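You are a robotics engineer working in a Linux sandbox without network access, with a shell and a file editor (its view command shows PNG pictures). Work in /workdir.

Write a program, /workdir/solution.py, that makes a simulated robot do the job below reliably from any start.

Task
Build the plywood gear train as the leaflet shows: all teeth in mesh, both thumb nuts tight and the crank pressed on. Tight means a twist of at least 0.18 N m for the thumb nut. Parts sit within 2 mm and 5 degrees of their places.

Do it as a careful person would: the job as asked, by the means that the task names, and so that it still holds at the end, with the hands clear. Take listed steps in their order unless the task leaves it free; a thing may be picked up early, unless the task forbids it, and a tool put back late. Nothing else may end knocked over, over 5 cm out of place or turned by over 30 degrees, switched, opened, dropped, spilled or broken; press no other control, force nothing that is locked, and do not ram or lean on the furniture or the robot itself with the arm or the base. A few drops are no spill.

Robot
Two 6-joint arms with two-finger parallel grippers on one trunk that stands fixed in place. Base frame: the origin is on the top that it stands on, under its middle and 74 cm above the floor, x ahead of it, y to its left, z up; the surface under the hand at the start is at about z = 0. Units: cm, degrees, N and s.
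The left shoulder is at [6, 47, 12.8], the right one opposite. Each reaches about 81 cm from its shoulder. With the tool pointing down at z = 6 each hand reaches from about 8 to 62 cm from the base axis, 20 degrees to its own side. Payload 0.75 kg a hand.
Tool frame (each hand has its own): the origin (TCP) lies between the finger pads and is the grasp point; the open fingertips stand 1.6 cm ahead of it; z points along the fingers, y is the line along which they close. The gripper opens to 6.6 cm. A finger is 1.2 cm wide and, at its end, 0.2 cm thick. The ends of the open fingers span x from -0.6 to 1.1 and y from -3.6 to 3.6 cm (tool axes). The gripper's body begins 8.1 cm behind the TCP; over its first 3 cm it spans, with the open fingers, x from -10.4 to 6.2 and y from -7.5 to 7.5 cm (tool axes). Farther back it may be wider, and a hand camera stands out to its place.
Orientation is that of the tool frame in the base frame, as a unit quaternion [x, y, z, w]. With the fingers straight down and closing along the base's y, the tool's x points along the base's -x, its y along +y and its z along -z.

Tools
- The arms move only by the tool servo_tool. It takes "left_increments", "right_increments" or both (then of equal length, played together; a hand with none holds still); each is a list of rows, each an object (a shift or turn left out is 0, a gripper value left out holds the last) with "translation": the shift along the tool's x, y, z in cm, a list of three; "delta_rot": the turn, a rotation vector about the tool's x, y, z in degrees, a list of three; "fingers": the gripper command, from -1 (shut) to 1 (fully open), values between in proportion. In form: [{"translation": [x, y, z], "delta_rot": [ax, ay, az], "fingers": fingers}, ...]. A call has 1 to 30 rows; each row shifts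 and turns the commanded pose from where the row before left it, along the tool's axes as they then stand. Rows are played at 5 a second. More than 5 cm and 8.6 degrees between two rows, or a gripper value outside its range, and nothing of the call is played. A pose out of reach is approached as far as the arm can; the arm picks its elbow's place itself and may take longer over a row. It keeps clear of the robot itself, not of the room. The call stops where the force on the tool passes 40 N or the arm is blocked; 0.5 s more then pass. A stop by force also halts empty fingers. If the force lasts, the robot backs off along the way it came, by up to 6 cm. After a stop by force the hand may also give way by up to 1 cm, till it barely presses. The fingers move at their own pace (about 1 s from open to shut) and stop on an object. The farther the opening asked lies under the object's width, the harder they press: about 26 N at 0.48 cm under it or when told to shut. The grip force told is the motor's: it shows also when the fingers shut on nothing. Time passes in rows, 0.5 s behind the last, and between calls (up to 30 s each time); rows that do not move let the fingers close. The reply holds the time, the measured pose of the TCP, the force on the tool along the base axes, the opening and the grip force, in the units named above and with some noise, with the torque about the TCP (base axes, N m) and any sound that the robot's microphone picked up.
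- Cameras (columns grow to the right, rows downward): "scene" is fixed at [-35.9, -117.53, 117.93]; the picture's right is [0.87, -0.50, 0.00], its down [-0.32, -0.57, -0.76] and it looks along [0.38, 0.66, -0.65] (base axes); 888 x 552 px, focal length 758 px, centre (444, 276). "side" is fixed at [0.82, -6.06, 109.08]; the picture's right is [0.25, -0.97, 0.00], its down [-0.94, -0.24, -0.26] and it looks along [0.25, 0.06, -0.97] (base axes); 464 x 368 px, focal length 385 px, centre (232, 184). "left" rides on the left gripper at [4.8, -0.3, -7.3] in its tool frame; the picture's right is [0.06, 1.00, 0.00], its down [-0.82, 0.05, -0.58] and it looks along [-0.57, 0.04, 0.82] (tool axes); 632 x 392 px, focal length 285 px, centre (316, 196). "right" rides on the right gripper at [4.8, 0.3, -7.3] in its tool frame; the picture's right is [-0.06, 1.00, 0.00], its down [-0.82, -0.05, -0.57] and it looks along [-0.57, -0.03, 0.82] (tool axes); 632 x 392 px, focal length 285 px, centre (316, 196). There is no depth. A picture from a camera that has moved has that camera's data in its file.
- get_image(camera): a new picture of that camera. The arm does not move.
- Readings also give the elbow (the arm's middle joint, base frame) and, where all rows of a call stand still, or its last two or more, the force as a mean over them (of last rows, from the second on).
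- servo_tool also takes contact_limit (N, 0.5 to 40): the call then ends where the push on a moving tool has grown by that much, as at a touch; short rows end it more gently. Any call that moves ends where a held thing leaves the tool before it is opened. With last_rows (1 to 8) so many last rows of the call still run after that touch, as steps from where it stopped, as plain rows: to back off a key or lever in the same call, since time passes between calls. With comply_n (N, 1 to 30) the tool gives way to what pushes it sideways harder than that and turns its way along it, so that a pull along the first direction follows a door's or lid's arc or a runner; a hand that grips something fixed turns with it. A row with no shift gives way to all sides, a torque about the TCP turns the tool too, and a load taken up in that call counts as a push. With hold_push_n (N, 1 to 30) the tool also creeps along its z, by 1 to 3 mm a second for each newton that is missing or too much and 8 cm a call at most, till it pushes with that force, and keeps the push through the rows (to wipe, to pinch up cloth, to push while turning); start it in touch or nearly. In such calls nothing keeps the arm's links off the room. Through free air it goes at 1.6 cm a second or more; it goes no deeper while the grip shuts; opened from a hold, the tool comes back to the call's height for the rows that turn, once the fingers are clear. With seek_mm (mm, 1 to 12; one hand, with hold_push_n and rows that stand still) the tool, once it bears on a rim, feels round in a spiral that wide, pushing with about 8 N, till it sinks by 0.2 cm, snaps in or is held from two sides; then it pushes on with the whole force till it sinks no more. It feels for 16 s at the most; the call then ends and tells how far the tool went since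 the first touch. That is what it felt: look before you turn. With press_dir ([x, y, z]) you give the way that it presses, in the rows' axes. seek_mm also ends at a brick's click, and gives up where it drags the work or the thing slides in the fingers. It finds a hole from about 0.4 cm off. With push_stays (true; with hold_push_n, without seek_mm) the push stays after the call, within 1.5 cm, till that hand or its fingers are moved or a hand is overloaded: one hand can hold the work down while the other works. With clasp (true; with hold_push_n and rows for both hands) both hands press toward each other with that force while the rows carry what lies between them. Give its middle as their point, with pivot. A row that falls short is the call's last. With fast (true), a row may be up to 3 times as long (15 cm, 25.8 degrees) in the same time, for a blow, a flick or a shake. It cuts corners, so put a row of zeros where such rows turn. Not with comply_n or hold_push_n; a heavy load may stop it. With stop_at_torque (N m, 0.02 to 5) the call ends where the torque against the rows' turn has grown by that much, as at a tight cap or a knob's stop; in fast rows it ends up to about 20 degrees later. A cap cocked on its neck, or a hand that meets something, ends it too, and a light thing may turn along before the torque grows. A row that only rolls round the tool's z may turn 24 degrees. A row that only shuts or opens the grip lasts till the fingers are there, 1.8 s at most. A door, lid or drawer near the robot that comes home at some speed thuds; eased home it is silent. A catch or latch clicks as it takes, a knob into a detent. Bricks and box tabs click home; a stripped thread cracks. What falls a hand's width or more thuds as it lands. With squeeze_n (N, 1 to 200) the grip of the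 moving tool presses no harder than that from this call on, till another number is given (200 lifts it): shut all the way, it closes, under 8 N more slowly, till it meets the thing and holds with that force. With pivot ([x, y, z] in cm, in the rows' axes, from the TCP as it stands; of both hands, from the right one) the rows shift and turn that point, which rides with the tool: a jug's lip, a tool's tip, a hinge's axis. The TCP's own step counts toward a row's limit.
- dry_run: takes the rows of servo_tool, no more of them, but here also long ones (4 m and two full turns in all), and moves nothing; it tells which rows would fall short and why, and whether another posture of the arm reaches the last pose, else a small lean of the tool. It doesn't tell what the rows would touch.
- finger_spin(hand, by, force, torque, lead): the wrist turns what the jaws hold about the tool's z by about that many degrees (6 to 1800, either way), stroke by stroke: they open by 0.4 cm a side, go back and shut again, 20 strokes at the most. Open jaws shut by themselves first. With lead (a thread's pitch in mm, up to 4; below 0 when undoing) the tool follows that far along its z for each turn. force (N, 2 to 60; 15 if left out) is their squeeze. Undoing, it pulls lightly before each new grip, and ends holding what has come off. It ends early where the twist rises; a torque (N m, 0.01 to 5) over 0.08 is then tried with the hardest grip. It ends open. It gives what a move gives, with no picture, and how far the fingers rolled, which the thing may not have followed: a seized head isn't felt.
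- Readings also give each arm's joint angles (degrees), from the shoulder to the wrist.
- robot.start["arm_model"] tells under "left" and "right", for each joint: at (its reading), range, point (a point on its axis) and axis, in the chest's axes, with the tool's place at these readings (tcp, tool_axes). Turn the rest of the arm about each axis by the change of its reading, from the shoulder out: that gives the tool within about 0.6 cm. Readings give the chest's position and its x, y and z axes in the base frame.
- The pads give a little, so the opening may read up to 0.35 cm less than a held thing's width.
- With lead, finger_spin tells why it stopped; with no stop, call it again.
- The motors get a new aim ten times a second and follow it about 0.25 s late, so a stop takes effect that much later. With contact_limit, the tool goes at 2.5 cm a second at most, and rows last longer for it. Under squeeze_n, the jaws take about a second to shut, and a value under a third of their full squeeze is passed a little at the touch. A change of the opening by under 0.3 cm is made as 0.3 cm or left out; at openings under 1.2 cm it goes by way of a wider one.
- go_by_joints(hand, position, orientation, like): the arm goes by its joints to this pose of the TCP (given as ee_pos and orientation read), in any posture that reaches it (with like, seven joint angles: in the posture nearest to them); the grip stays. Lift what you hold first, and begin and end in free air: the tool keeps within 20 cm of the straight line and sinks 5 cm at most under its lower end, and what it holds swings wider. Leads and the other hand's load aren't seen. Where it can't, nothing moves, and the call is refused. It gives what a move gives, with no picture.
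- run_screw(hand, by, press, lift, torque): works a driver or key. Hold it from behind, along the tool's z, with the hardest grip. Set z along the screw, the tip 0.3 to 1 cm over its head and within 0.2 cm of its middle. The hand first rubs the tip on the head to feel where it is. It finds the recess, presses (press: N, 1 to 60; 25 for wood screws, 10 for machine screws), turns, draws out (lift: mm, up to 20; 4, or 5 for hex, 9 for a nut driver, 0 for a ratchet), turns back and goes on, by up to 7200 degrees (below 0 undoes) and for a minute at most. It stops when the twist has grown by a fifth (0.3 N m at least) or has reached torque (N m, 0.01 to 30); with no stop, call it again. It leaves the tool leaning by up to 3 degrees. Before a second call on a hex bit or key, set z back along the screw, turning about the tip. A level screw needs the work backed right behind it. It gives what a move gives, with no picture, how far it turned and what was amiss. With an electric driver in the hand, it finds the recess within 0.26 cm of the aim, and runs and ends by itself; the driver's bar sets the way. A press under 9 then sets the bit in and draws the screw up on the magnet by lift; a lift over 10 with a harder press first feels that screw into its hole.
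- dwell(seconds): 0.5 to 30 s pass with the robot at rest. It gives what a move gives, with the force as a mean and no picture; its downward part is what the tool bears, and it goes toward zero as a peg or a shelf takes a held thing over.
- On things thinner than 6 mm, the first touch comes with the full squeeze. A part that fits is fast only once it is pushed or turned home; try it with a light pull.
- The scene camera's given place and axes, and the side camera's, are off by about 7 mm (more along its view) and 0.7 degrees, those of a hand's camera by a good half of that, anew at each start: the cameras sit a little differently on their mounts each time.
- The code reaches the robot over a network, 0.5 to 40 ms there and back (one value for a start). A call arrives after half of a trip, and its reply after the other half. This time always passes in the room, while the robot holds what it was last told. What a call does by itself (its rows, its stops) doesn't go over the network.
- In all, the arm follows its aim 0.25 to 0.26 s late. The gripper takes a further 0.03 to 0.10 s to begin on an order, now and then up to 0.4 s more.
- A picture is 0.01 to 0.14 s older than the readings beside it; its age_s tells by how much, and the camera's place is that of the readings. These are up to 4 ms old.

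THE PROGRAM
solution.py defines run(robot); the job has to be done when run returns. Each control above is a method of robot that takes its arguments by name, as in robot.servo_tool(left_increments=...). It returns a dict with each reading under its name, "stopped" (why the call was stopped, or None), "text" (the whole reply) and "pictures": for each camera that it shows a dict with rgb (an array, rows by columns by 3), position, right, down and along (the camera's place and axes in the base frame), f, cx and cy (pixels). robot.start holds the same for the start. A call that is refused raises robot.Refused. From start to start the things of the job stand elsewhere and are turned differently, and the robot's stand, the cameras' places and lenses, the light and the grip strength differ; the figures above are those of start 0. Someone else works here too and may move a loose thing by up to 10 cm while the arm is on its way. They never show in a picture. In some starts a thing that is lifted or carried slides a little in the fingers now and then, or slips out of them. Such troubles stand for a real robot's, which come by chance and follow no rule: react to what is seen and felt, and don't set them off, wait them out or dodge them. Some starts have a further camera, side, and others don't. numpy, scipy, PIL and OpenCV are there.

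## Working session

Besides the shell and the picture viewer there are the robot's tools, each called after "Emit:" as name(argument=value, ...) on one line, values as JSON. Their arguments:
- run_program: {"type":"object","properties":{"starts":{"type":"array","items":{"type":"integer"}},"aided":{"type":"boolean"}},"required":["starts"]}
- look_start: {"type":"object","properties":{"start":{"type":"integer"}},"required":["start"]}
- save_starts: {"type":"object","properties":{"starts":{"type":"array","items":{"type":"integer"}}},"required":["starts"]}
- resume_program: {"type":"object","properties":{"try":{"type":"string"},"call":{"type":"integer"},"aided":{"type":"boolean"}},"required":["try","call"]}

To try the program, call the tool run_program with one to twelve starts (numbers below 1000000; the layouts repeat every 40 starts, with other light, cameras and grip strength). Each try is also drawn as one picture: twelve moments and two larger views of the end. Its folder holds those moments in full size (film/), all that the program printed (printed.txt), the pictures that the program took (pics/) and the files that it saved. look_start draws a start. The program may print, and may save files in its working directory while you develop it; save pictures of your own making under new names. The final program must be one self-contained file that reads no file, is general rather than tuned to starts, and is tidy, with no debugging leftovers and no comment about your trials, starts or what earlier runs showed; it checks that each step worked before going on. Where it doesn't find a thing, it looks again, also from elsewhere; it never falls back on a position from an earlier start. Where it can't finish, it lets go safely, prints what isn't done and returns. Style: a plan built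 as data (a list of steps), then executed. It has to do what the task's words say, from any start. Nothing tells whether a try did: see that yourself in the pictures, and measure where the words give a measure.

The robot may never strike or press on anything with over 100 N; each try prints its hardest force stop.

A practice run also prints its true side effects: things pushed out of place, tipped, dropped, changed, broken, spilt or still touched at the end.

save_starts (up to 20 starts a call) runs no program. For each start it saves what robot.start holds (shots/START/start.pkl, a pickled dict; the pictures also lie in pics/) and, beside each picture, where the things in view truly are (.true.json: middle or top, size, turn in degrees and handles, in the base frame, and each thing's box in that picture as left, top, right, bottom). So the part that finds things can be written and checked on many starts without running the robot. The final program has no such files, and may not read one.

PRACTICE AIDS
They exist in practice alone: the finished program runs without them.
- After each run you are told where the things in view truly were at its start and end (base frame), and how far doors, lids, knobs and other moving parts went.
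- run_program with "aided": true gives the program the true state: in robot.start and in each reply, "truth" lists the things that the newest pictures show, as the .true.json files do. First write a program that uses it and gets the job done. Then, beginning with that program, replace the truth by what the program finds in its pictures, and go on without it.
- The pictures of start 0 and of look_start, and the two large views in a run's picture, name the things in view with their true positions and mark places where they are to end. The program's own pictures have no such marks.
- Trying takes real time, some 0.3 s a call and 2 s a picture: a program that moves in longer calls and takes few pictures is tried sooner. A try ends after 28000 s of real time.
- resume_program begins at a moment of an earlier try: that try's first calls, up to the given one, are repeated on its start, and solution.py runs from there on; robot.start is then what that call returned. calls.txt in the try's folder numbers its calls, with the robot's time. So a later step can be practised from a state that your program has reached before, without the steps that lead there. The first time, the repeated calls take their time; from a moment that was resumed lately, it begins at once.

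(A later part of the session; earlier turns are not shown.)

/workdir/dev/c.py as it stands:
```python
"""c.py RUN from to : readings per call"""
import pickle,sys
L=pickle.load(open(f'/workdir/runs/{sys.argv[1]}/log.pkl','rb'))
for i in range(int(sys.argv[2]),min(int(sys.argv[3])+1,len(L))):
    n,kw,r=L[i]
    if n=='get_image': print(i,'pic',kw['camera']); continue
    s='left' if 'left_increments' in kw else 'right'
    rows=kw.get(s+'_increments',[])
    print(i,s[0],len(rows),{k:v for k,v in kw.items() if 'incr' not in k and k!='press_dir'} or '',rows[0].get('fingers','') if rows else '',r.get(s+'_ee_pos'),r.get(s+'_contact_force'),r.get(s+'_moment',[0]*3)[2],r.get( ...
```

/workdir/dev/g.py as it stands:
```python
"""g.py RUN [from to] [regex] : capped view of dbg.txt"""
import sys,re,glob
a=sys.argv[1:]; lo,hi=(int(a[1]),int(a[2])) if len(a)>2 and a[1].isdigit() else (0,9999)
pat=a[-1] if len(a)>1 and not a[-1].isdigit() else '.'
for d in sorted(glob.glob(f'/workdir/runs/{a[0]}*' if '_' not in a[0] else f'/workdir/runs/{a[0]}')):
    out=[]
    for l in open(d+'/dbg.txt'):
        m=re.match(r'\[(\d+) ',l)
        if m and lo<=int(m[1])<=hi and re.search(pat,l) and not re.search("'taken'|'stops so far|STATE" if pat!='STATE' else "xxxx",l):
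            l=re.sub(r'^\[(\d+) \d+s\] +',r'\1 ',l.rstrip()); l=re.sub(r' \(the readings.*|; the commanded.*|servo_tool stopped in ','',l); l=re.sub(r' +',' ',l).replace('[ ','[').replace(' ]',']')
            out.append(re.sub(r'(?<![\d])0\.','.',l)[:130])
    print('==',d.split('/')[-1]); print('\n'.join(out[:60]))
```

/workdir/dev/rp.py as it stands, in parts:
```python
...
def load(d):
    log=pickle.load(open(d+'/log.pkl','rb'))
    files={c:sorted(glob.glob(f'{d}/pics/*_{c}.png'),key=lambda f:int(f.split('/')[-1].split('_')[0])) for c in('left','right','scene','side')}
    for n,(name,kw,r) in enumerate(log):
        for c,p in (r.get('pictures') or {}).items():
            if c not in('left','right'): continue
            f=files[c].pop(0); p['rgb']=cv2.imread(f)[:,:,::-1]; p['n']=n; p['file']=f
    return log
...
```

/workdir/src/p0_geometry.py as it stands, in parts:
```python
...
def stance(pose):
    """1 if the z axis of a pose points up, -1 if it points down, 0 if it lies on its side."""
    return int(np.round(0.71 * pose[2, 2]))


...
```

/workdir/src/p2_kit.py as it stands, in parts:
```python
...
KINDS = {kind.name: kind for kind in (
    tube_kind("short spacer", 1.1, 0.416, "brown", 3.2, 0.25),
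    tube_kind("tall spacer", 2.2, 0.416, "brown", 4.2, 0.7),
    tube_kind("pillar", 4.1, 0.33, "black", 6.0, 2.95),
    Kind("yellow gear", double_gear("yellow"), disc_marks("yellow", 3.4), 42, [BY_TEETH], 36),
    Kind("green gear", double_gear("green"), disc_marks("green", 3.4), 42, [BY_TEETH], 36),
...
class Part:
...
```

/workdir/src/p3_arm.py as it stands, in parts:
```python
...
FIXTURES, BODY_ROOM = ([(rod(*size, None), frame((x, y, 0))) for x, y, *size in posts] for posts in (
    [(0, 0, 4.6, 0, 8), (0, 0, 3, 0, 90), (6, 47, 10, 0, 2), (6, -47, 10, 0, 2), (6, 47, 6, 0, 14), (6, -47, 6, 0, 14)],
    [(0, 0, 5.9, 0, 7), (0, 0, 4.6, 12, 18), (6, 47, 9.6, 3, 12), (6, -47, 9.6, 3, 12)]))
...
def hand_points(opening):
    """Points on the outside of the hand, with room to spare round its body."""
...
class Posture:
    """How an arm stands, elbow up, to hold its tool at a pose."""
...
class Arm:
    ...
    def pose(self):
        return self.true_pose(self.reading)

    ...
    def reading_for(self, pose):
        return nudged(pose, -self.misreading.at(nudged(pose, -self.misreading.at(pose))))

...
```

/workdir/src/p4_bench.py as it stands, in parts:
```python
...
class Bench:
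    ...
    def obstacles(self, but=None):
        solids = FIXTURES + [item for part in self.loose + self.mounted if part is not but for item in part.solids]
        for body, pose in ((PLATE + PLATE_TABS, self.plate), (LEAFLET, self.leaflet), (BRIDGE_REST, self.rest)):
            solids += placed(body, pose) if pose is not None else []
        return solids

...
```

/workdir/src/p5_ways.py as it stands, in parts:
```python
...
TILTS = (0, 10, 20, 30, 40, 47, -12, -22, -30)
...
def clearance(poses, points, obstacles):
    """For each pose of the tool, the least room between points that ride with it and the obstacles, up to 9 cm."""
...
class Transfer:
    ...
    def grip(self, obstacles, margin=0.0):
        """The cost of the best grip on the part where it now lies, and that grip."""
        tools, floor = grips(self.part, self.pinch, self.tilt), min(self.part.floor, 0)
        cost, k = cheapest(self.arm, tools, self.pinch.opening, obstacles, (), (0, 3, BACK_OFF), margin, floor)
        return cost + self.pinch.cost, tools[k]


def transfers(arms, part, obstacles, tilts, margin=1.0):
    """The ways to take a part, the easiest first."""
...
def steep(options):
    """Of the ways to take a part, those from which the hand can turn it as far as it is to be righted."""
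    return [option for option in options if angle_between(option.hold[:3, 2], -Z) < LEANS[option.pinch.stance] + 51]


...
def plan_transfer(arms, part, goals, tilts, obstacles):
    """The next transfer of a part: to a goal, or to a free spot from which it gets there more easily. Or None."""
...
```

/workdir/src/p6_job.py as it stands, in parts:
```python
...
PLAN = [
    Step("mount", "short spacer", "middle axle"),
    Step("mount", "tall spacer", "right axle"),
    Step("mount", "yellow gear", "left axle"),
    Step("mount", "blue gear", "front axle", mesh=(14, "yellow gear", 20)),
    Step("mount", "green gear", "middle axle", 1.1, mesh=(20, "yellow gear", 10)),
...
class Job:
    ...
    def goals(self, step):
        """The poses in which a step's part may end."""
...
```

```bash
cd /workdir; python dev/g.py 058_start275 400 430 '.' | cut -c1-200 | head -50; python dev/c.py 058_start275 424 436 | cut -c1-220
```

```text
== 058_start275
400 settle .178 [.07 -.11 .13 -.54 .11 .]
401 settle .144 [.1 -.05 .09 -.39 -.09 .46]
404 stroke .66 .16 .08 150 2.69 33.1 False
406 settle .16 [.04 -.06 .16 -.42 .14 .]
407 settle .089 [.05 -.04 -.06 -.16 -.04 .01]
410 STOPPED row 21 (right hand): the torque grew by the amount asked
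410 stroke .45 -.29 .09 90 2.65 33.1 True
412 settle .181 [.15 -.07 -.06 -.37 -.18 -.]
413 settle .089 [.03 -.04 -.07 -.28 .08 .58]
416 twist .38 -147.7 2.69
417 twist .4 -144.0 2.69
418 twist .48 -140.0 2.65
419 twist .45 -136.0 2.65
420 twist .4 -131.7 2.65
420 twisted .37 .0775598434798567
423 locate 631 .87 [.03 .04 -. -.02 .13 .06] [.6 .25 2.39]
423 inspect 80 .83 [.07 .02 .07 -.05 .17 3.85]
423 transfer crank 0 [23.1 -35.9 1.1] right -22 4.7 13.9 False
426 refit 0 159 .88 [.02 -.12 -.02 2.22 -.64 -.68] [23.13 -35.98 1.13]
427 REACH w 5 (row 5: the arm would meet the robot's body; short by 1.1 cm and .0 degrees)
428 refit 0 141 .89 [-.03 -.03 .04 -1.63 .45 1.03] [23.1 -36.01 1.16]
428 settle .741 [-.14 -.42 1. -.06 .1 -1.23]
429 REACH w 2 (row 2: the arm would meet the robot's body; short by 1.0 cm and 1.0 degrees)
429 settle .727 [-.17 -.42 .96 -.06 .07 -1.07]
430 REACH w 1 (row 1: the arm would meet the robot's body; short by .3 cm and 1.0 degrees)
430 settle .685 [-.24 -.4 .84 -.13 .28 -.86]
424 r 30  0.8787878787878789 [28.68, -34.35, 11.25] [6.1, 1.5, 0.9] 0.08 6.15 0.1  
425 r 15   [24.07, -39.79, 7.39] [1.6, 2.3, 4.5] -0.01 6.15 0.1  
426 pic right
427 r 6   [24.21, -38.62, 2.88] [1.4, -1.0, 4.6] 0.04 6.15 0.1  
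428 pic right
429 r 2   [24.18, -38.62, 2.84] [1.2, -0.7, 4.9] 0.01 6.15 0.0  
430 r 2   [24.11, -38.6, 2.72] [1.6, -1.8, 2.9] -0.05 6.15 0.0  
431 r 2   [24.1, -38.6, 2.71] [1.8, -1.1, 4.2] -0.01 6.15 0.1  
432 r 2   [24.08, -38.6, 2.7] [1.5, -0.9, 4.4] -0.01 6.15 0.1  
433 r 2   [24.07, -38.6, 2.69] [0.1, -0.6, 4.3] -0.05 6.15 0.1  
434 r 2   [24.07, -38.61, 2.66] [1.1, -0.6, 4.7] -0.05 6.15 0.0  
435 r 2   [24.05, -38.61, 2.65] [0.5, -0.9, 4.1] -0.03 6.15 0.0  
436 r 1  0.8787878787878789 [24.04, -38.61, 2.64] [0.7, -1.3, 3.7] -0.06 6.15 0.0  
```

```bash
cd /workdir; cat src/hooks.py; cat src/x_res.py; cat src/x_skew.py; ls runs/058_start275 runs/057_start275; python dev/g.py 058_start275 'transfer|TROUBLE' | cut -c1-200 | tail -30
```

```text
# DEV hooks
import pickle as _pickle, time as _time, traceback as _tb
_plain_run = run
class _Logged:
    def __init__(s, robot):
        s.r, s.start, s.Refused, s.log = robot, robot.start, robot.Refused, [('start', {}, _strip(robot.start))]
        s.t, s.ov, s.lines = 0, {}, []
    def __getattr__(s, name):
        def call(**kw):
            try: reply = getattr(s.r, name)(**kw)
            except s.r.Refused as e:
                s.log.append((name, kw, {'refused': str(e)})); LOG('REFUSED', name, e); raise
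            s.log.append((name, kw, _strip(reply))); s.t = reply.get('time_s', s.t)
            odd = {k: v for k, v in reply.items() if not k.startswith(('left', 'right', 'chest', 'text', 'pict', 'stopp', 'time', 'truth', 'taken', 'stops so', 'the '))}
            odd.pop('taken', 0); odd.pop('stops so far', 0)
            if odd: LOG('HEARD', odd)
            if 'out of reach' in reply['text']: LOG('REACH', reply['text'].split('out of reach')[1][38:130])
            if reply.get('stopped'): LOG('STOPPED', name, reply['stopped'])
            return reply
        return call
def _strip(reply):
    return {k: ({c: {a: b for a, b in p.items() if a != 'rgb'} for c, p in v.items()} if k == 'pictures' else v) for k, v in reply.items()}
def _log(*a):
    _ROBOT.lines.append(f'[{len(_ROBOT.log) - 1} {_ROBOT.t:.0f}s] ' + ' '.join(str(x) for x in a))
def _mark(tag, view, fit, kind):
    if tag not in ('sight', 'plate0') and hasattr(fit, 'debug'):
        _ROBOT.ov.setdefault(len(_ROBOT.log) - 1, []).append((tag, np.float32(fit.debug[0]), fit.debug[1]))
def run(robot):
    global _ROBOT
    np.set_printoptions(precision=2, suppress=True, linewidth=200)
    _ROBOT = _Logged(robot); LOGS[:] = [_log]; HOOK[:] = [_mark]
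    try: _plain_run(_ROBOT)
    except Exception: LOG(_tb.format_exc()); print(_tb.format_exc()[-400:])
    finally:
        print(sum('TROUBLE' in l for l in _ROBOT.lines), 'troubles')
        LOG('END cpu', round(_time.process_time()))
        _pickle.dump(_ROBOT.log, open('log.pkl', 'wb')); _pickle.dump(_ROBOT.ov, open('ov.pkl', 'wb'))
        open('dbg.txt', 'w').write('\n'.join(_ROBOT.lines) + '\n')
_states = {}
def _dump(job, label):
    P = lambda p: (p.kind.name, p.pose, p.trust)
    b = job.bench
    _states[len(_ROBOT.log) - 1 + _BASE[0]] = _pickle.dumps(dict(label=label, stirred=[k.name for k in b.stirred], plate=b.plate, leaflet=b.leaflet, rest=b.rest, loose=[P(p) for p in b.loose], noted=[P(p) for p in b.noted if p not in b.loose], mounted=[P(p) for p in b.mounted],
        out=[a.side for a in job.out], arms=[dict(mis=dict(a.misreading.__dict__), mount=a.mount, white=a.white, aim=a.aim, hold=a.hold, held=a.held and P(a.held)) for a in job.arms]))
    _pickle.dump(_states, open('states.pkl', 'wb')); LOG('STATE', len(_ROBOT.log) - 1 + _BASE[0], label)
_BASE = [0]
def _wrap(name):
    plain = getattr(Job, name)
    def method(job, *a):
        if job.bench.plate is not None: _dump(job, f'{name} {a[-1]}')
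        return plain(job, *a)
    setattr(Job, name, method)
for _n in ('mount', 'place', 'tighten', 'press'):
    if hasattr(Job, _n): _wrap(_n)
def resumed(robot, folder, call):
    s = _pickle.loads(_pickle.load(open(f'/workdir/runs/{folder}/states.pkl', 'rb'))[call]); _BASE[0] = call
    robot.start = {**robot.dwell(seconds=0.5), 'pictures': _pickle.load(open('/workdir/shots/0/start.pkl', 'rb'))['pictures']}
    job = Job(robot); b = job.bench; P = lambda p: Part(KINDS[p[0]], *p[1:])
    b.plate, b.leaflet, b.rest, b.loose, b.mounted = s['plate'], s['leaflet'], s['rest'], [P(p) for p in s['loose']], [P(p) for p in s['mounted']]
    b.noted = b.loose + [P(p) for p in s.get('noted', [])]
    b.stirred = {KINDS[n] for n in s.get('stirred', [])}
    job.out = [a for a in job.arms if a.side in s['out']]
    for a, d in zip(job.arms, s['arms']):
        a.misreading.__dict__.update(d['mis']); a.mount, a.white, a.aim, a.hold, a.held = d['mount'], d['white'], d['aim'], d['hold'], d['held'] and P(d['held'])
    return job
def run(robot):
    job = resumed(robot, '048_start34', 326)
    try:
        for step in PLAN[10:]:
            job.perform(step)
    except Exception as trouble:
        LOG(__import__('traceback').format_exc()); print('stopped', trouble)
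    job.withdraw()
_survey = Job.survey
def _survey2(self):
    _survey(self)
    off = (4, -5, 8, -8, 3, -3)[int(abs(self.robot.start['left_ee_pos'][0]) * 100) % 6]
    for step in PLAN[-3:-1]: step.spin += off
    print('crank offset', off)
Job.survey = _survey2
runs/057_start275:
calls.txt
film
film.png
pics
printed.txt
solution.py

runs/058_start275:
calls.txt
dbg.txt
film
film.png
log.pkl
ov.pkl
pics
printed.txt
solution.py
states.pkl
22 transfer short spacer 1 [31.9 14.8 -.1] left 20 2.0 4.4 True
76 transfer tall spacer 1 [19.2 11.7 -.1] right 20 2.0 3.7 True
98 transfer yellow gear 1 [20.6 29.4 -.2] left 0 4.55 1.3 True
117 transfer blue gear 1 [54.4 35.9 -.1] left 0 2.2 1.0 True
140 transfer green gear 1 [43.1 20.4 -.2] left 20 4.55 2.7 True
162 transfer red gear 1 [44.4 -39.8 -.1] right 0 2.2 .3 True
187 transfer pillar 1 [30.2 -23.2 -.1] right 20 2.0 3.1 True
209 transfer pillar 1 [34.9 -30. -.1] right 10 2.0 1.7 True
228 transfer bridge 1 [44.2 -9.2 1.4] right 0 2.4 1.3 True
247 transfer thumb nut 1 [24.2 -28.5 -.1] right 0 2.75 .2 False
260 transfer thumb nut 1 [20.1 -.1 .] left 0 2.75 .7 True
334 transfer thumb nut 1 [18.6 -50.4 .] right -30 2.75 3.5 False
339 TROUBLE the thumb nut is no longer where it was
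346 transfer thumb nut 1 [23.9 -57.3 -.1] right 0 2.75 .5 True
423 transfer crank 0 [23.1 -35.9 1.1] right -22 4.7 13.9 False
436 TROUBLE the hand did not get hold of the crank
443 transfer crank 0 [23.3 -35.9 .9] right -22 4.7 16.3 False
455 TROUBLE the hand did not get hold of the crank
462 transfer crank 0 [23.2 -35.9 .9] right -22 4.7 19.7 False
474 TROUBLE the hand did not get hold of the crank
481 transfer crank 0 [23.2 -35.9 1.] right -22 4.7 22.7 False
493 TROUBLE the hand did not get hold of the crank
500 transfer crank 0 [23.3 -35.8 .8] right -22 4.7 25.3 False
512 TROUBLE the hand did not get hold of the crank
519 transfer crank 0 [23.2 -35.9 .8] right -22 4.7 28.3 False
531 TROUBLE the hand did not get hold of the crank
538 transfer crank 0 [23.2 -35.9 .9] right -22 4.7 31.6 False
550 TROUBLE the hand did not get hold of the crank
557 transfer crank 0 [23.3 -35.9 .9] right -22 4.7 34.2 False
569 TROUBLE the hand did not get hold of the crank
```

```bash
cd /workdir; cat src/p2_kit.py
```

```text
from p1_vision import *

# ---------------------------------------------------------------- the kit

# The plate's frame lies on its top at the middle axle, x away from the robot. Pegs are (x, y, height of the tip).
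PLATE_TOP = 1.8
AXLES = {"left axle": (0, 6.0, 5.1), "middle axle": (0, 0, 5.1), "right axle": (0, -5.6, 5.1),
         "front axle": (-5.889, 2.6, 2.6)}
STUDS = {"left stud": (0, 11.7, 5.75), "right stud": (0, -10.7, 5.75)}
PEGS = {**AXLES, **STUDS, "shaft": (-5.889, 2.6, 4.3), "studs": (0, 0.5, 5.9)}


def rod(radius, low, high, colour, **more):
    return Lathe([(radius, low), (radius, high)], colour, **more)


def block(x_range, y_range, z_range, colour=None, **more):
    (near, far), (right, left) = x_range, y_range
    return Prism([(near, right), (far, right), (far, left), (near, left)], z_range, colour, None, **more)


def half_round(x, y, radius, facing):
    return list((x, y) + radius * radial(np.radians(facing + np.linspace(-90, 90, 7)))[:, :2])


def wheel(teeth, span, colour, crease, **more):
    flank = [(0.2 * teeth - 0.47, 0.30), (0.2 * teeth, 0.285), (0.2 * teeth + 0.38, 0.10)]
    tooth = [(radius, -half, 0) for radius, half in flank] + [(radius, half, 0) for radius, half in flank[::-1]]
    outline = [(turn(Z, 360 * k / teeth) @ corner)[:2] for k in range(teeth) for corner in tooth]
    return Prism(outline, span, colour, "burnt", crease=crease, **more)


def double_gear(colour):
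    return [wheel(20, (0, 0.6), colour, colour), wheel(10, (0.6, 1.8), BRIGHTER, colour, bores=[(0, 0, 0.415)])]


def bridge_body():
    corners = [(0.3 * x, 11.5 * y) + 0.9 * radial(np.radians(start + np.linspace(0, 90, 5)))[:, :2]
               for x, y, start in ((1, 1, 0), (-1, 1, 90), (-1, -1, 180), (1, -1, 270))]
    rings = {"yellow": 5.5, "green": -0.5, "red": -6.1}
    bores = [(0, 11.2, 0.32), (0, -11.2, 0.32)] + [(0, y, 0.42) for y in rings.values()]
    return [Prism(np.vstack(corners), (0, 0.6), "bridge", "burnt", bores=bores, crease="bridge"),
            *(rod(0.93, 0.6, 0.605, colour, at=(0, y)) for colour, y in rings.items())]


def nut_body():
    corners = 1.4 * radial(np.radians(np.arange(15, 360, 30)))[:, :2]
    return [Prism(corners, (0.4, 1.3), "brass", EITHER, bores=[(0, 0, 0.32)], spacing=0.17, crease=EITHER),
            rod(0.8, 0, 0.4, EITHER, bore=0.32)]


def crank_body():
    return [rod(1.2, 0, 1.2, "orange", bore=0.61),
            Prism([(0.9, 0.8), (0.9, -0.8), *half_round(2.7, 0, 0.8, 0)], (0, 0.6), EITHER, "burnt", spacing=0.15),
            rod(0.49, 0.6, 1.17, "knob", at=(2.7, 0)),
            Lathe([(0.49, 1.17), (0.8, 1.7), (0.8, 2.77), (0.6, 2.98)], "knob", at=(2.7, 0))]


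PLATE = [block((-10.2, 5.19), (-13, 14), (-PLATE_TOP, 0), "plate", rounding=0.2),
         *(Lathe([(0.4, 0), (0.4, tip - 0.32), (0.2, tip)], "wood", at=(x, y)) for x, y, tip in AXLES.values()),
         *(rod(0.29, 0, tip, EITHER, at=(x, y)) for x, y, tip in STUDS.values())]
PLATE_TABS = [block((-4, -1), (-15.8, 16.8), (-PLATE_TOP, -1))]
BRIDGE_REST = [block((-1.5, 1.5), span, (-1.4, top)) for span, top in
               (((-7.5, 7.5), -0.9), ((-7.5, -5.5), 0), ((5.5, 7.5), 0))]
LEAFLET = [block((0.45 * height, 20), (-22, 22), (0, height + 3)) for height in range(0, 27, 3)]
UPRIGHT = np.eye(4)
FULL_OPENING = 6.6


@dataclass
class Pinch:
    """A way to hold a part."""
    width: float          # between the pads
    heights: tuple        # the lowest and the highest at which they hold it, above what it lies on
    yaws: tuple = tuple(range(0, 360, 15))  # ways the hand may face that hold it alike, from its x or its fallen bore
    at: tuple = (0, 0, 0)                   # the middle of the grip, in the part's frame
    stance: int = 1                         # in which the part is taken so
    across: float = 0.28                    # the middle of the grip along the tool's x
    flips: bool = False                     # whether the part's lower end becomes its top
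    cost: float = 0                         # by how much it is worse than the best way

    @property
    def opening(self):
        """With which the hand comes and goes."""
        return min(self.width + 1.5, FULL_OPENING)


@dataclass(eq=False)
class Kind:
    """A kind of part. Its frame lies on its underside, in its bore."""
    name: str
    body: list
    marks: list                # (colour, point); the first is the middle of the patch by which it is found
    patch: float               # area of that patch, cm2
    pinches: list
    period: float = 0          # turn after which it looks the same; 0 if it is round
    rests: tuple = (UPRIGHT,)  # ways it may lie on a level top
    spills: tuple = ()         # further ways in which it may come to rest after a fall
    reversible: bool = False   # whether its two ends are alike
    bores: tuple = ((0, 0, 0),)  # that go onto the pegs first

    @property
    def radius(self):
        return max(solid.radius + length(solid.pose[:2, 3]) for solid in self.body)

    @property
    def height(self):
        return max(solid.span[1] for solid in self.body)

    @property
    def end_for_end(self):
        return frame(self.height * Z, turn(Y, 180))

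    @cached_property
    def points(self):
        return np.vstack([carry(solid.pose, solid.points[::1 + len(solid.points) // 40] + height * Z)
                          for solid in self.body for height in solid.span])


def disc_marks(colour, radius):
    return [(colour, (0, 0, 0.8))] + [(name, distance * out + 0.5 * Z) for out in radial(np.arange(16) * np.pi / 8)
                                      for name, distance in ((colour, radius), ("table", radius + 1.3))]


def on_its_side(radius, roll=0):
    return frame((0, 0, radius), turn(X, 90) @ turn(Z, roll))


def fallen(width, low, yaws, at, flips=False):
    """Pinches for a part that lies on its side."""
    return [Pinch(width, (low, low + 1.8), (yaw,), at, stance=0, flips=flips) for yaw in yaws]


def tube_kind(name, height, bore, colour, patch, lowest):
    middle, end = Z * height / 2, Z * min(0.8, 0.35 * height)
    pinches = [Pinch(2.0, (lowest, height)), *fallen(height, 0.25, (90, 270), middle),
               *fallen(2.0, 0.25, (0, 180), 2 * middle - end), *fallen(2.0, 0.25, (0, 180), end, flips=True)]
    return Kind(name, [rod(1.0, 0, height, colour, bore=bore, top=BRIGHTER)], [(colour, middle)], patch, pinches,
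                spills=(on_its_side(1),), reversible=True)


BY_TEETH, BY_HUB = Pinch(4.55, (0.85, 1.8), tuple(range(0, 360, 36))), Pinch(2.2, (0.85, 1.8))
BY_FLATS = Pinch(2.75, (0.3, 1.3), tuple(range(0, 360, 30)), across=0)  # a nut has to lie on the wrist's axis
KINDS = {kind.name: kind for kind in (
    tube_kind("short spacer", 1.1, 0.416, "brown", 3.2, 0.25),
    tube_kind("tall spacer", 2.2, 0.416, "brown", 4.2, 0.7),
    tube_kind("pillar", 4.1, 0.33, "black", 6.0, 2.95),
    Kind("yellow gear", double_gear("yellow"), disc_marks("yellow", 3.4), 42, [BY_TEETH], 36),
    Kind("green gear", double_gear("green"), disc_marks("green", 3.4), 42, [BY_TEETH], 36),
    Kind("red gear", [wheel(18, (0, 0.6), "red", "red"), rod(1.1, 0.6, 1.8, None, bore=0.415)],
         disc_marks("red", 3.0), 38, [BY_HUB], 20),
    Kind("blue gear", [wheel(14, (0, 0.6), "blue", "blue"), rod(1.1, 0.6, 3.05, None),
                       Lathe([(0.61, 3.05), (0.61, 3.97), (0.43, 4.3)], EITHER)],
         disc_marks("blue", 2.2), 22, [replace(BY_HUB, heights=(1.3, 2.8))], 360 / 14),
    Kind("bridge", bridge_body(), [("green", (0, -0.5, 0.6)), ("yellow", (0.65, 5.5, 0.6)), ("red", (0.65, -6.1, 0.6)),
                                   ("bridge", (0, 9, 0.6)), ("bridge", (0, -9, 0.6))], 2.0,
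         [Pinch(2.4, (-0.35, 0.6), (yaw,), (0, y, 0), cost=abs(y) / 3)
          for yaw in (90, 270) for y in (0, -2.8, 2.8, -9.3, 9.3)],
         360, (frame((0, 0, 1.4)),), (frame((0, 0, 0.7)), UPRIGHT), bores=((0, 11.2, 0), (0, -11.2, 0))),
    Kind("thumb nut", nut_body(), [("brass", (0, 0, 0.9))], 6.0,
         [BY_FLATS, replace(BY_FLATS, heights=(0.12, 0.9), stance=-1, across=0.28),
          *fallen(2.75, 0.55, (0, 180), (0, 0, 0.9))],
         30, spills=(on_its_side(1.35), frame((0, 0, 1.3), turn(X, 180)))),
    Kind("crank", crank_body(), [("orange", (0, 0, 0.6)), ("orange", (-0.8, 0, 0.6)), ("burnt", (1.9, 0, 0.2)),
                                 ("burnt", (3.1, 0, 0.2)), ("knob", (2.7, 0, 2.7)), ("knob", (2.7, 0, 1.9))], 3.5,
         [*(Pinch(2.4, (0.2, 1.2), (yaw + skew,), cost=abs(skew) / 6) for yaw in (0, 180) for skew in (0, -18, 18)),
          *fallen(4.7, 0.2, (0, 180), (1.15, 0, 1.05)), *fallen(1.2, 0.2, (90, 270), (0, 0, 0.6)),
          *(Pinch(4.7, (2.25, 3), (yaw,), (1.15, 0, 0), stance=-1) for yaw in (90, 270))],
         360, (on_its_side(1.2, -8), on_its_side(1.2, 188), UPRIGHT), (frame((0, 0, 1.62), turn(Y, 208)),)),
)}


@dataclass(eq=False)
class Part:
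    kind: Kind
    pose: np.ndarray
    trust: float = 0.0

    @property
    def solids(self):
        return placed(self.kind.body, self.pose)

    @property
    def upright(self):
        return stance(self.pose) == 1

    @property
    def lean(self):
        """The motion that has tipped it out of its level pose, if it is clearly propped up."""
        level = levelled(self.pose)
        return self.pose @ inv(level) if apart(self.pose, level)[1] > 6 else np.eye(4)

    @property
    def floor(self):
        """The height of what it lies on."""
        return carry(self.lean @ levelled(self.pose), self.kind.points)[:, 2].min()

    @property
    def pinches(self):
        return [pinch for pinch in self.kind.pinches if pinch.stance == stance(self.pose)]

    def lies_like(self, other):
        return apart(self.pose, other.pose)[0] < 2 and angle_between(self.pose[:3, 2], other.pose[:3, 2]) < 30

    def hold_in(self, tool, pinch):
        """Its pose in a hand that takes it. Upside down, it counts as having its x along the fingers' closing line."""
        hold = inv(tool) @ self.lean @ levelled(self.pose)
        hold = shifted(hold, -Y * carry(hold, pinch.at)[1]) @ (self.kind.end_for_end if pinch.flips else UPRIGHT)
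        spins = np.arange(0, 180, self.kind.period) if pinch.stance < 0 else (0,)
        return max((spun(hold, spin) for spin in spins), key=lambda other: abs(other[1, 0]))
```

```bash
cd /workdir; cat > dev/opt275.py <<'EOF'
import sys, pickle, numpy as np
sys.path.insert(0,'/workdir/src')
from p6_job import *
folder, call = sys.argv[1], int(sys.argv[2])
log = pickle.load(open(f'/workdir/runs/{folder}/log.pkl','rb'))
states = pickle.load(open(f'/workdir/runs/{folder}/states.pkl','rb'))
print(sorted(states))
s = pickle.loads(states[call])
class R: pass
robot = R()
st = pickle.load(open('/workdir/shots/0/start.pkl','rb'))
robot.start = {**log[call][2], 'pictures': st['pictures']}
job = Job(robot); b = job.bench; P = lambda p: Part(KINDS[p[0]], *p[1:])
b.plate, b.leaflet, b.rest, b.loose, b.mounted = s['plate'], s['leaflet'], s['rest'], [P(p) for p in s['loose']], [P(p) for p in s['mounted']]
for a, d in zip(job.arms, s['arms']):
    a.misreading.__dict__.update(d['mis']); a.mount, a.white, a.aim, a.hold = d['mount'], d['white'], d['aim'], d['hold']
np.set_printoptions(precision=2, suppress=True, linewidth=200)
if __name__ == '__main__':
    part = [p for p in b.loose if p.kind.name=='crank'][0]
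    print(part.pose, 'plate', b.plate[:3,3], 'leaflet', b.leaflet if b.leaflet is None else b.leaflet[:3,3], 'rest', b.rest if b.rest is None else b.rest[:3,3])
    for margin in (1.0, 0.2, 0):
        print('margin', margin)
        for o in transfers(job.arms, part, b.obstacles(part), TILTS, margin):
            c, tool = o.grip(b.obstacles(part), margin)
            p = Posture(o.arm.shoulder, tool)
            pts = hand_points(o.pinch.opening)
            print(o.arm.side, o.tilt, o.pinch.width, o.pinch.yaws, round(o.cost,1), 'span', round(p.span,1), 'rad', round(p.radius,1), 'bend', round(p.bend), 'twist', round(p.twist), 'roll', round(p.roll), 'room', clearance([tool], pts, BODY_ROOM).round(2), 'steep', len(steep([o])), 'tool', tool[:3,3], tool[:3,0], tool[:3,2])
EOF
python dev/opt275.py 058_start275 423; cat runs/057_start275/calls.txt | sed -n '420,470p' | cut -c1-160 | head -5
```

```text
[22, 29, 76, 86, 98, 105, 117, 125, 140, 147, 162, 170, 187, 194, 209, 216, 228, 234, 247, 260, 269, 281, 334, 346, 354, 367, 423, 443, 462, 481, 500, 519, 538, 557]
420 635.0 s servo_tool
421 635.1 s get_image
422 637.0 s servo_tool
423 637.0 s get_image
424 638.4 s servo_toolTraceback (most recent call last):
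  File "/workdir/dev/opt275.py", line 13, in <module>
    job = Job(robot); b = job.bench; P = lambda p: Part(KINDS[p[0]], *p[1:])
  File "/workdir/src/p6_job.py", line 54, in __init__
    self.arms = [Arm(robot, side) for side in ("left", "right")]
                 ~~~^^^^^^^^^^^^^
  File "/workdir/src/p3_arm.py", line 115, in __init__
    self.note(robot.start)
    ~~~~~~~~~^^^^^^^^^^^^^
  File "/workdir/src/p3_arm.py", line 124, in note
    self.reading = frame(reply[side + "_ee_pos"], Rotation.from_quat(reply[side + "_orientation"]).as_matrix())
                         ~~~~~^^^^^^^^^^^^^^^^^^
KeyError: 'left_ee_pos'
```

```bash
cd /workdir; sed -i "s/robot.start = {\*\*log\[call\]\[2\], /robot.start = {**next(l[2] for l in log[call::-1] if 'left_ee_pos' in l[2]), /" dev/opt275.py; python dev/opt275.py 058_start275 423
```

```text
[22, 29, 76, 86, 98, 105, 117, 125, 140, 147, 162, 170, 187, 194, 209, 216, 228, 234, 247, 260, 269, 281, 334, 346, 354, 367, 423, 443, 462, 481, 500, 519, 538, 557]
[[  0.99   0.14  -0.1   23.11]
 [ -0.1   -0.01  -0.99 -35.86]
 [ -0.14   0.99   0.     1.15]
 [  0.     0.     0.     1.  ]] plate [34.93 -5.26  1.8 ] leaflet [55.5 -7.   0. ] rest [44.18 -9.16  1.38]
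margin 1.0
right 0 4.7 (180,) 0.9 span 22.7 rad 20.9 bend 44 twist 0 roll -55 room [2.84] steep 0 tool [ 24.17 -36.74   1.78] [-0.1  -0.99  0.  ] [ 0.  0. -1.]
right 0 1.2 (90,) 1.3 span 22.2 rad 20.3 bend 44 twist 0 roll 37 room [3.21] steep 0 tool [ 23.33 -36.49   1.78] [-0.99  0.1   0.  ] [ 0.  0. -1.]
right -12 4.7 (180,) 1.5 span 25.1 rad 23.7 bend 52 twist 11 roll -39 room [4.12] steep 0 tool [ 24.19 -36.55   1.79] [-0.1  -0.97  0.21] [-0.02 -0.21 -0.98]
right 10 4.7 (180,) 1.7 span 20.9 rad 19.0 bend 40 twist 14 roll -74 room [1.94] steep 0 tool [ 24.15 -36.92   1.89] [-0.1  -0.98 -0.17] [ 0.02  0.17 -0.98]
right 0 4.7 (0,) 1.8 span 22.4 rad 20.5 bend 44 twist 0 roll 124 room [2.46] steep 0 tool [ 24.11 -37.3    1.78] [0.1  0.99 0.  ] [ 0.  0. -1.]
right -12 1.2 (90,) 1.9 span 25.4 rad 23.9 bend 54 twist 8 roll 26 room [4.64] steep 0 tool [ 23.52 -36.51   1.79] [-0.97  0.1   0.21] [-0.21  0.02 -0.98]
right 10 1.2 (90,) 2.0 span 19.6 rad 17.5 bend 37 twist 12 roll 53 room [1.78] steep 0 tool [ 23.16 -36.47   1.89] [-0.98  0.1  -0.17] [ 0.17 -0.02 -0.98]
right -22 4.7 (180,) 2.0 span 27.2 rad 26.2 bend 60 twist 16 roll -30 room [5.3] steep 0 tool [ 24.2  -36.4    1.74] [-0.1  -0.92  0.37] [-0.04 -0.37 -0.93]
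right -22 1.2 (90,) 2.4 span 28.0 rad 26.9 bend 62 twist 11 roll 20 room [6.04] steep 0 tool [ 23.67 -36.52   1.74] [-0.92  0.1   0.37] [-0.37  0.04 -0.93]
right -30 4.7 (180,) 2.5 span 28.9 rad 28.2 bend 66 twist 19 roll -25 room [6.29] steep 0 tool [ 24.21 -36.3    1.67] [-0.09 -0.86  0.5 ] [-0.05 -0.5  -0.87]
right -12 4.7 (0,) 2.7 span 20.3 rad 18.5 bend 40 twist 18 roll 100 room [1.45] steep 0 tool [ 24.09 -37.5    1.79] [0.1  0.97 0.21] [ 0.02  0.21 -0.98]
right 10 4.7 (0,) 2.7 span 24.4 rad 22.8 bend 51 twist 10 roll 138 room [3.49] steep 0 tool [ 24.13 -37.13   1.89] [ 0.1   0.98 -0.17] [-0.02 -0.17 -0.98]
right -30 1.2 (90,) 2.9 span 29.9 rad 29.3 bend 69 twist 13 roll 17 room [7.26] steep 0 tool [ 23.78 -36.53   1.67] [-0.86  0.09  0.5 ] [-0.5   0.05 -0.87]
right 10 1.2 (270,) 2.9 span 24.4 rad 22.8 bend 52 twist 7 roll -152 room [1.13] steep 0 tool [ 22.95 -36.45   1.89] [ 0.98 -0.1  -0.17] [-0.17  0.02 -0.98]
right 20 4.7 (0,) 3.6 span 26.5 rad 25.3 bend 58 twist 16 roll 148 room [4.51] steep 0 tool [ 24.15 -36.95   1.94] [ 0.1   0.93 -0.34] [-0.04 -0.34 -0.94]
right 30 4.7 (0,) 4.4 span 28.6 rad 27.8 bend 66 twist 20 roll 154 room [5.9] steep 0 tool [ 24.16 -36.78   1.95] [ 0.09  0.86 -0.5 ] [-0.05 -0.5  -0.87]
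right 20 4.7 (180,) 5.9 span 19.4 rad 17.7 bend 40 twist 31 roll -98 room [1.21] steep 0 tool [ 24.13 -37.09   1.94] [-0.1  -0.93 -0.34] [ 0.04  0.34 -0.94]
right 20 1.2 (90,) 8.0 span 17.1 rad 15.2 bend 34 twist 30 roll 78 room [0.72] steep 0 tool [ 22.98 -36.45   1.94] [-0.93  0.1  -0.34] [ 0.34 -0.04 -0.94]
right -22 4.7 (0,) 8.0 span 18.9 rad 17.4 bend 40 twist 35 roll 75 room [0.82] steep 1 tool [ 24.07 -37.64   1.74] [0.1  0.92 0.37] [ 0.04  0.37 -0.93]
margin 0.2
right 0 4.7 (180,) 0.9 span 22.7 rad 20.9 bend 44 twist 0 roll -55 room [2.84] steep 0 tool [ 24.17 -36.74   1.78] [-0.1  -0.99  0.  ] [ 0.  0. -1.]
right 0 1.2 (90,) 1.3 span 22.2 rad 20.3 bend 44 twist 0 roll 37 room [3.21] steep 0 tool [ 23.33 -36.49   1.78] [-0.99  0.1   0.  ] [ 0.  0. -1.]
right -12 4.7 (180,) 1.5 span 25.1 rad 23.7 bend 52 twist 11 roll -39 room [4.12] steep 0 tool [ 24.19 -36.55   1.79] [-0.1  -0.97  0.21] [-0.02 -0.21 -0.98]
right 10 4.7 (180,) 1.7 span 20.9 rad 19.0 bend 40 twist 14 roll -74 room [1.94] steep 0 tool [ 24.15 -36.92   1.89] [-0.1  -0.98 -0.17] [ 0.02  0.17 -0.98]
right 0 4.7 (0,) 1.8 span 22.4 rad 20.5 bend 44 twist 0 roll 124 room [2.46] steep 0 tool [ 24.11 -37.3    1.78] [0.1  0.99 0.  ] [ 0.  0. -1.]
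right -12 1.2 (90,) 1.9 span 25.4 rad 23.9 bend 54 twist 8 roll 26 room [4.64] steep 0 tool [ 23.52 -36.51   1.79] [-0.97  0.1   0.21] [-0.21  0.02 -0.98]
right 10 1.2 (90,) 2.0 span 19.6 rad 17.5 bend 37 twist 12 roll 53 room [1.78] steep 0 tool [ 23.16 -36.47   1.89] [-0.98  0.1  -0.17] [ 0.17 -0.02 -0.98]
right -22 4.7 (180,) 2.0 span 27.2 rad 26.2 bend 60 twist 16 roll -30 room [5.3] steep 0 tool [ 24.2  -36.4    1.74] [-0.1  -0.92  0.37] [-0.04 -0.37 -0.93]
right -22 1.2 (90,) 2.4 span 28.0 rad 26.9 bend 62 twist 11 roll 20 room [6.04] steep 0 tool [ 23.67 -36.52   1.74] [-0.92  0.1   0.37] [-0.37  0.04 -0.93]
right -30 4.7 (180,) 2.5 span 28.9 rad 28.2 bend 66 twist 19 roll -25 room [6.29] steep 0 tool [ 24.21 -36.3    1.67] [-0.09 -0.86  0.5 ] [-0.05 -0.5  -0.87]
right -12 4.7 (0,) 2.7 span 20.3 rad 18.5 bend 40 twist 18 roll 100 room [1.45] steep 0 tool [ 24.09 -37.5    1.79] [0.1  0.97 0.21] [ 0.02  0.21 -0.98]
right 10 4.7 (0,) 2.7 span 24.4 rad 22.8 bend 51 twist 10 roll 138 room [3.49] steep 0 tool [ 24.13 -37.13   1.89] [ 0.1   0.98 -0.17] [-0.02 -0.17 -0.98]
right -30 1.2 (90,) 2.9 span 29.9 rad 29.3 bend 69 twist 13 roll 17 room [7.26] steep 0 tool [ 23.78 -36.53   1.67] [-0.86  0.09  0.5 ] [-0.5   0.05 -0.87]
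right 10 1.2 (270,) 2.9 span 24.4 rad 22.8 bend 52 twist 7 roll -152 room [1.13] steep 0 tool [ 22.95 -36.45   1.89] [ 0.98 -0.1  -0.17] [-0.17  0.02 -0.98]
right 20 1.2 (270,) 3.3 span 27.1 rad 25.9 bend 61 twist 11 roll -158 room [2.63] steep 0 tool [ 23.12 -36.46   1.94] [ 0.93 -0.1  -0.34] [-0.34  0.04 -0.94]
right 20 4.7 (0,) 3.6 span 26.5 rad 25.3 bend 58 twist 16 roll 148 room [4.51] steep 0 tool [ 24.15 -36.95   1.94] [ 0.1   0.93 -0.34] [-0.04 -0.34 -0.94]
right 30 4.7 (0,) 4.4 span 28.6 rad 27.8 bend 66 twist 20 roll 154 room [5.9] steep 0 tool [ 24.16 -36.78   1.95] [ 0.09  0.86 -0.5 ] [-0.05 -0.5  -0.87]
right 40 4.7 (0,) 5.1 span 30.6 rad 30.3 bend 74 twist 22 roll 159 room [7.18] steep 0 tool [ 24.18 -36.62   1.89] [ 0.08  0.76 -0.64] [-0.07 -0.64 -0.77]
right 20 4.7 (180,) 5.9 span 19.4 rad 17.7 bend 40 twist 31 roll -98 room [1.21] steep 0 tool [ 24.13 -37.09   1.94] [-0.1  -0.93 -0.34] [ 0.04  0.34 -0.94]
right 0 1.2 (270,) 7.2 span 21.8 rad 19.8 bend 44 twist 0 roll -142 room [0.28] steep 0 tool [ 22.77 -36.43   1.78] [ 0.99 -0.1   0.  ] [ 0.  0. -1.]
right 20 1.2 (90,) 8.0 span 17.1 rad 15.2 bend 34 twist 30 roll 78 room [0.72] steep 0 tool [ 22.98 -36.45   1.94] [-0.93  0.1  -0.34] [ 0.34 -0.04 -0.94]
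right -22 4.7 (0,) 8.0 span 18.9 rad 17.4 bend 40 twist 35 roll 75 room [0.82] steep 1 tool [ 24.07 -37.64   1.74] [0.1  0.92 0.37] [ 0.04  0.37 -0.93]
margin 0
right 0 4.7 (180,) 0.9 span 22.7 rad 20.9 bend 44 twist 0 roll -55 room [2.84] steep 0 tool [ 24.17 -36.74   1.78] [-0.1  -0.99  0.  ] [ 0.  0. -1.]
right 0 1.2 (90,) 1.3 span 22.2 rad 20.3 bend 44 twist 0 roll 37 room [3.21] steep 0 tool [ 23.33 -36.49   1.78] [-0.99  0.1   0.  ] [ 0.  0. -1.]
right -12 4.7 (180,) 1.5 span 25.1 rad 23.7 bend 52 twist 11 roll -39 room [4.12] steep 0 tool [ 24.19 -36.55   1.79] [-0.1  -0.97  0.21] [-0.02 -0.21 -0.98]
right 10 4.7 (180,) 1.7 span 20.9 rad 19.0 bend 40 twist 14 roll -74 room [1.94] steep 0 tool [ 24.15 -36.92   1.89] [-0.1  -0.98 -0.17] [ 0.02  0.17 -0.98]
right 0 4.7 (0,) 1.8 span 22.4 rad 20.5 bend 44 twist 0 roll 124 room [2.46] steep 0 tool [ 24.11 -37.3    1.78] [0.1  0.99 0.  ] [ 0.  0. -1.]
right -12 1.2 (90,) 1.9 span 25.4 rad 23.9 bend 54 twist 8 roll 26 room [4.64] steep 0 tool [ 23.52 -36.51   1.79] [-0.97  0.1   0.21] [-0.21  0.02 -0.98]
right 10 1.2 (90,) 2.0 span 19.6 rad 17.5 bend 37 twist 12 roll 53 room [1.78] steep 0 tool [ 23.16 -36.47   1.89] [-0.98  0.1  -0.17] [ 0.17 -0.02 -0.98]
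right -22 4.7 (180,) 2.0 span 27.2 rad 26.2 bend 60 twist 16 roll -30 room [5.3] steep 0 tool [ 24.2  -36.4    1.74] [-0.1  -0.92  0.37] [-0.04 -0.37 -0.93]
right -22 1.2 (90,) 2.4 span 28.0 rad 26.9 bend 62 twist 11 roll 20 room [6.04] steep 0 tool [ 23.67 -36.52   1.74] [-0.92  0.1   0.37] [-0.37  0.04 -0.93]
right -30 4.7 (180,) 2.5 span 28.9 rad 28.2 bend 66 twist 19 roll -25 room [6.29] steep 0 tool [ 24.21 -36.3    1.67] [-0.09 -0.86  0.5 ] [-0.05 -0.5  -0.87]
right -12 4.7 (0,) 2.7 span 20.3 rad 18.5 bend 40 twist 18 roll 100 room [1.45] steep 0 tool [ 24.09 -37.5    1.79] [0.1  0.97 0.21] [ 0.02  0.21 -0.98]
right 10 4.7 (0,) 2.7 span 24.4 rad 22.8 bend 51 twist 10 roll 138 room [3.49] steep 0 tool [ 24.13 -37.13   1.89] [ 0.1   0.98 -0.17] [-0.02 -0.17 -0.98]
right -30 1.2 (90,) 2.9 span 29.9 rad 29.3 bend 69 twist 13 roll 17 room [7.26] steep 0 tool [ 23.78 -36.53   1.67] [-0.86  0.09  0.5 ] [-0.5   0.05 -0.87]
right 10 1.2 (270,) 2.9 span 24.4 rad 22.8 bend 52 twist 7 roll -152 room [1.13] steep 0 tool [ 22.95 -36.45   1.89] [ 0.98 -0.1  -0.17] [-0.17  0.02 -0.98]
right 20 1.2 (270,) 3.3 span 27.1 rad 25.9 bend 61 twist 11 roll -158 room [2.63] steep 0 tool [ 23.12 -36.46   1.94] [ 0.93 -0.1  -0.34] [-0.34  0.04 -0.94]
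right 20 4.7 (0,) 3.6 span 26.5 rad 25.3 bend 58 twist 16 roll 148 room [4.51] steep 0 tool [ 24.15 -36.95   1.94] [ 0.1   0.93 -0.34] [-0.04 -0.34 -0.94]
right 30 4.7 (0,) 4.4 span 28.6 rad 27.8 bend 66 twist 20 roll 154 room [5.9] steep 0 tool [ 24.16 -36.78   1.95] [ 0.09  0.86 -0.5 ] [-0.05 -0.5  -0.87]
right 40 4.7 (0,) 5.1 span 30.6 rad 30.3 bend 74 twist 22 roll 159 room [7.18] steep 0 tool [ 24.18 -36.62   1.89] [ 0.08  0.76 -0.64] [-0.07 -0.64 -0.77]
right 47 4.7 (0,) 5.5 span 32.0 rad 31.9 bend 79 twist 23 roll 161 room [7.91] steep 0 tool [ 24.19 -36.51   1.83] [ 0.07  0.68 -0.73] [-0.08 -0.73 -0.68]
right 20 4.7 (180,) 5.9 span 19.4 rad 17.7 bend 40 twist 31 roll -98 room [1.21] steep 0 tool [ 24.13 -37.09   1.94] [-0.1  -0.93 -0.34] [ 0.04  0.34 -0.94]
right 0 1.2 (270,) 7.2 span 21.8 rad 19.8 bend 44 twist 0 roll -142 room [0.28] steep 0 tool [ 22.77 -36.43   1.78] [ 0.99 -0.1   0.  ] [ 0.  0. -1.]
right 20 1.2 (90,) 8.0 span 17.1 rad 15.2 bend 34 twist 30 roll 78 room [0.72] steep 0 tool [ 22.98 -36.45   1.94] [-0.93  0.1  -0.34] [ 0.34 -0.04 -0.94]
right -22 4.7 (0,) 8.0 span 18.9 rad 17.4 bend 40 twist 35 roll 75 room [0.82] steep 1 tool [ 24.07 -37.64   1.74] [0.1  0.92 0.37] [ 0.04  0.37 -0.93]
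```

```bash
cd /workdir; cat > dev/steepcost.py <<'EOF'
import sys, pickle, glob, os, numpy as np
sys.path.insert(0,'/workdir/src')
from p6_job import *
np.set_printoptions(precision=1, suppress=True, linewidth=200)
st = pickle.load(open('/workdir/shots/0/start.pkl','rb'))
def load(folder, call, log=None, states=None):
    log = log or pickle.load(open(f'{folder}/log.pkl','rb'))
    states = states or pickle.load(open(f'{folder}/states.pkl','rb'))
    s = pickle.loads(states[call])
    class R: pass
    robot = R()
    robot.start = {**next(l[2] for l in log[call::-1] if 'left_ee_pos' in l[2]), 'pictures': st['pictures']}
    job = Job(robot); b = job.bench; P = lambda p: Part(KINDS[p[0]], *p[1:])
    b.plate, b.leaflet, b.rest, b.loose, b.mounted = s['plate'], s['leaflet'], s['rest'], [P(p) for p in s['loose']], [P(p) for p in s['mounted']]
    for a, d in zip(job.arms, s['arms']):
        a.misreading.__dict__.update(d['mis']); a.mount, a.white, a.aim, a.hold = d['mount'], d['white'], d['aim'], d['hold']
    return job
if __name__ == '__main__':
  for folder in sorted(sum((glob.glob(f'/workdir/runs/{r}_start*') for r in sys.argv[1:]), [])):
    if not os.path.exists(folder+'/states.pkl'): continue
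    log = pickle.load(open(f'{folder}/log.pkl','rb')); states = pickle.load(open(f'{folder}/states.pkl','rb'))
    calls = [c for c in sorted(states) if pickle.loads(states[c])['label'].startswith('mount mount the crank')]
    if not calls: continue
    job = load(folder, calls[0], log, states); b = job.bench
    parts = [p for p in b.loose if p.kind.name=='crank']
    if not parts: continue
    part = parts[0]; step = PLAN[-3]
    t = plan_transfer(job.arms, part, job.goals(step), step.tilts, b.obstacles(part))
    if t is None: print(folder[-12:], None); continue
    c, tool = t.grip(b.obstacles(part))
    print(folder[-12:], int(folder.split('start')[1])%40, stance(part.pose), part.pose[:2,3], t.arm.side, t.tilt, t.pinch.width, 'grip', round(c,1), 'all', round(t.cost,1), 'steep', len(steep([t])), 'body', clearance([tool, t.arm.reading_for(tool)], hand_points(t.pinch.opening), BODY_ROOM), flush=True)
EOF
timeout 550 python dev/steepcost.py 050 051 052 053
```

```text
Traceback (most recent call last):
  File "/workdir/dev/steepcost.py", line 31, in <module>
    print(folder[-12:], int(folder.split('start')[1])%40, stance(part.pose), part.pose[:2,3], t.arm.side, t.tilt, t.pinch.width, 'grip', round(c,1), 'all', round(t.cost,1), 'steep', len(steep([t])), 'body', clearance([tool, t.arm.reading_for(tool)], hand_points(t.pinch.opening), BODY_ROOM), flush=True)
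                                                                                                                                                                                                                                ~~~~~~~~~~~~~~~~~^^^^^^
  File "/workdir/src/p3_arm.py", line 151, in reading_for
    return nudged(pose, -self.misreading.at(nudged(pose, -self.misreading.at(pose))))
                                                          ~~~~~~~~~~~~~~~~~~^^^^^^
  File "/workdir/src/p3_arm.py", line 104, in at
    return self.kernel([self.describe(pose)], self.known) @ self.weights if self.samples else np.zeros(6)
           ~~~~~~~~~~~^^^^^^^^^^^^^^^^^^^^^^^^^^^^^^^^^^^
  File "/workdir/src/p3_arm.py", line 94, in kernel
    return np.vstack(bases) @ np.vstack(other_bases).T + np.kron(near, np.diag(self.LOCAL ** 2))
           ~~~~~~~~~~~~~~~~~^~~~~~~~~~~~~~~~~~~~~~~~~~
ValueError: matmul: Input operand 1 has a mismatch in its core dimension 0, with gufunc signature (n?,k),(k,m?)->(n?,m?) (size 10 is different from 13)
```

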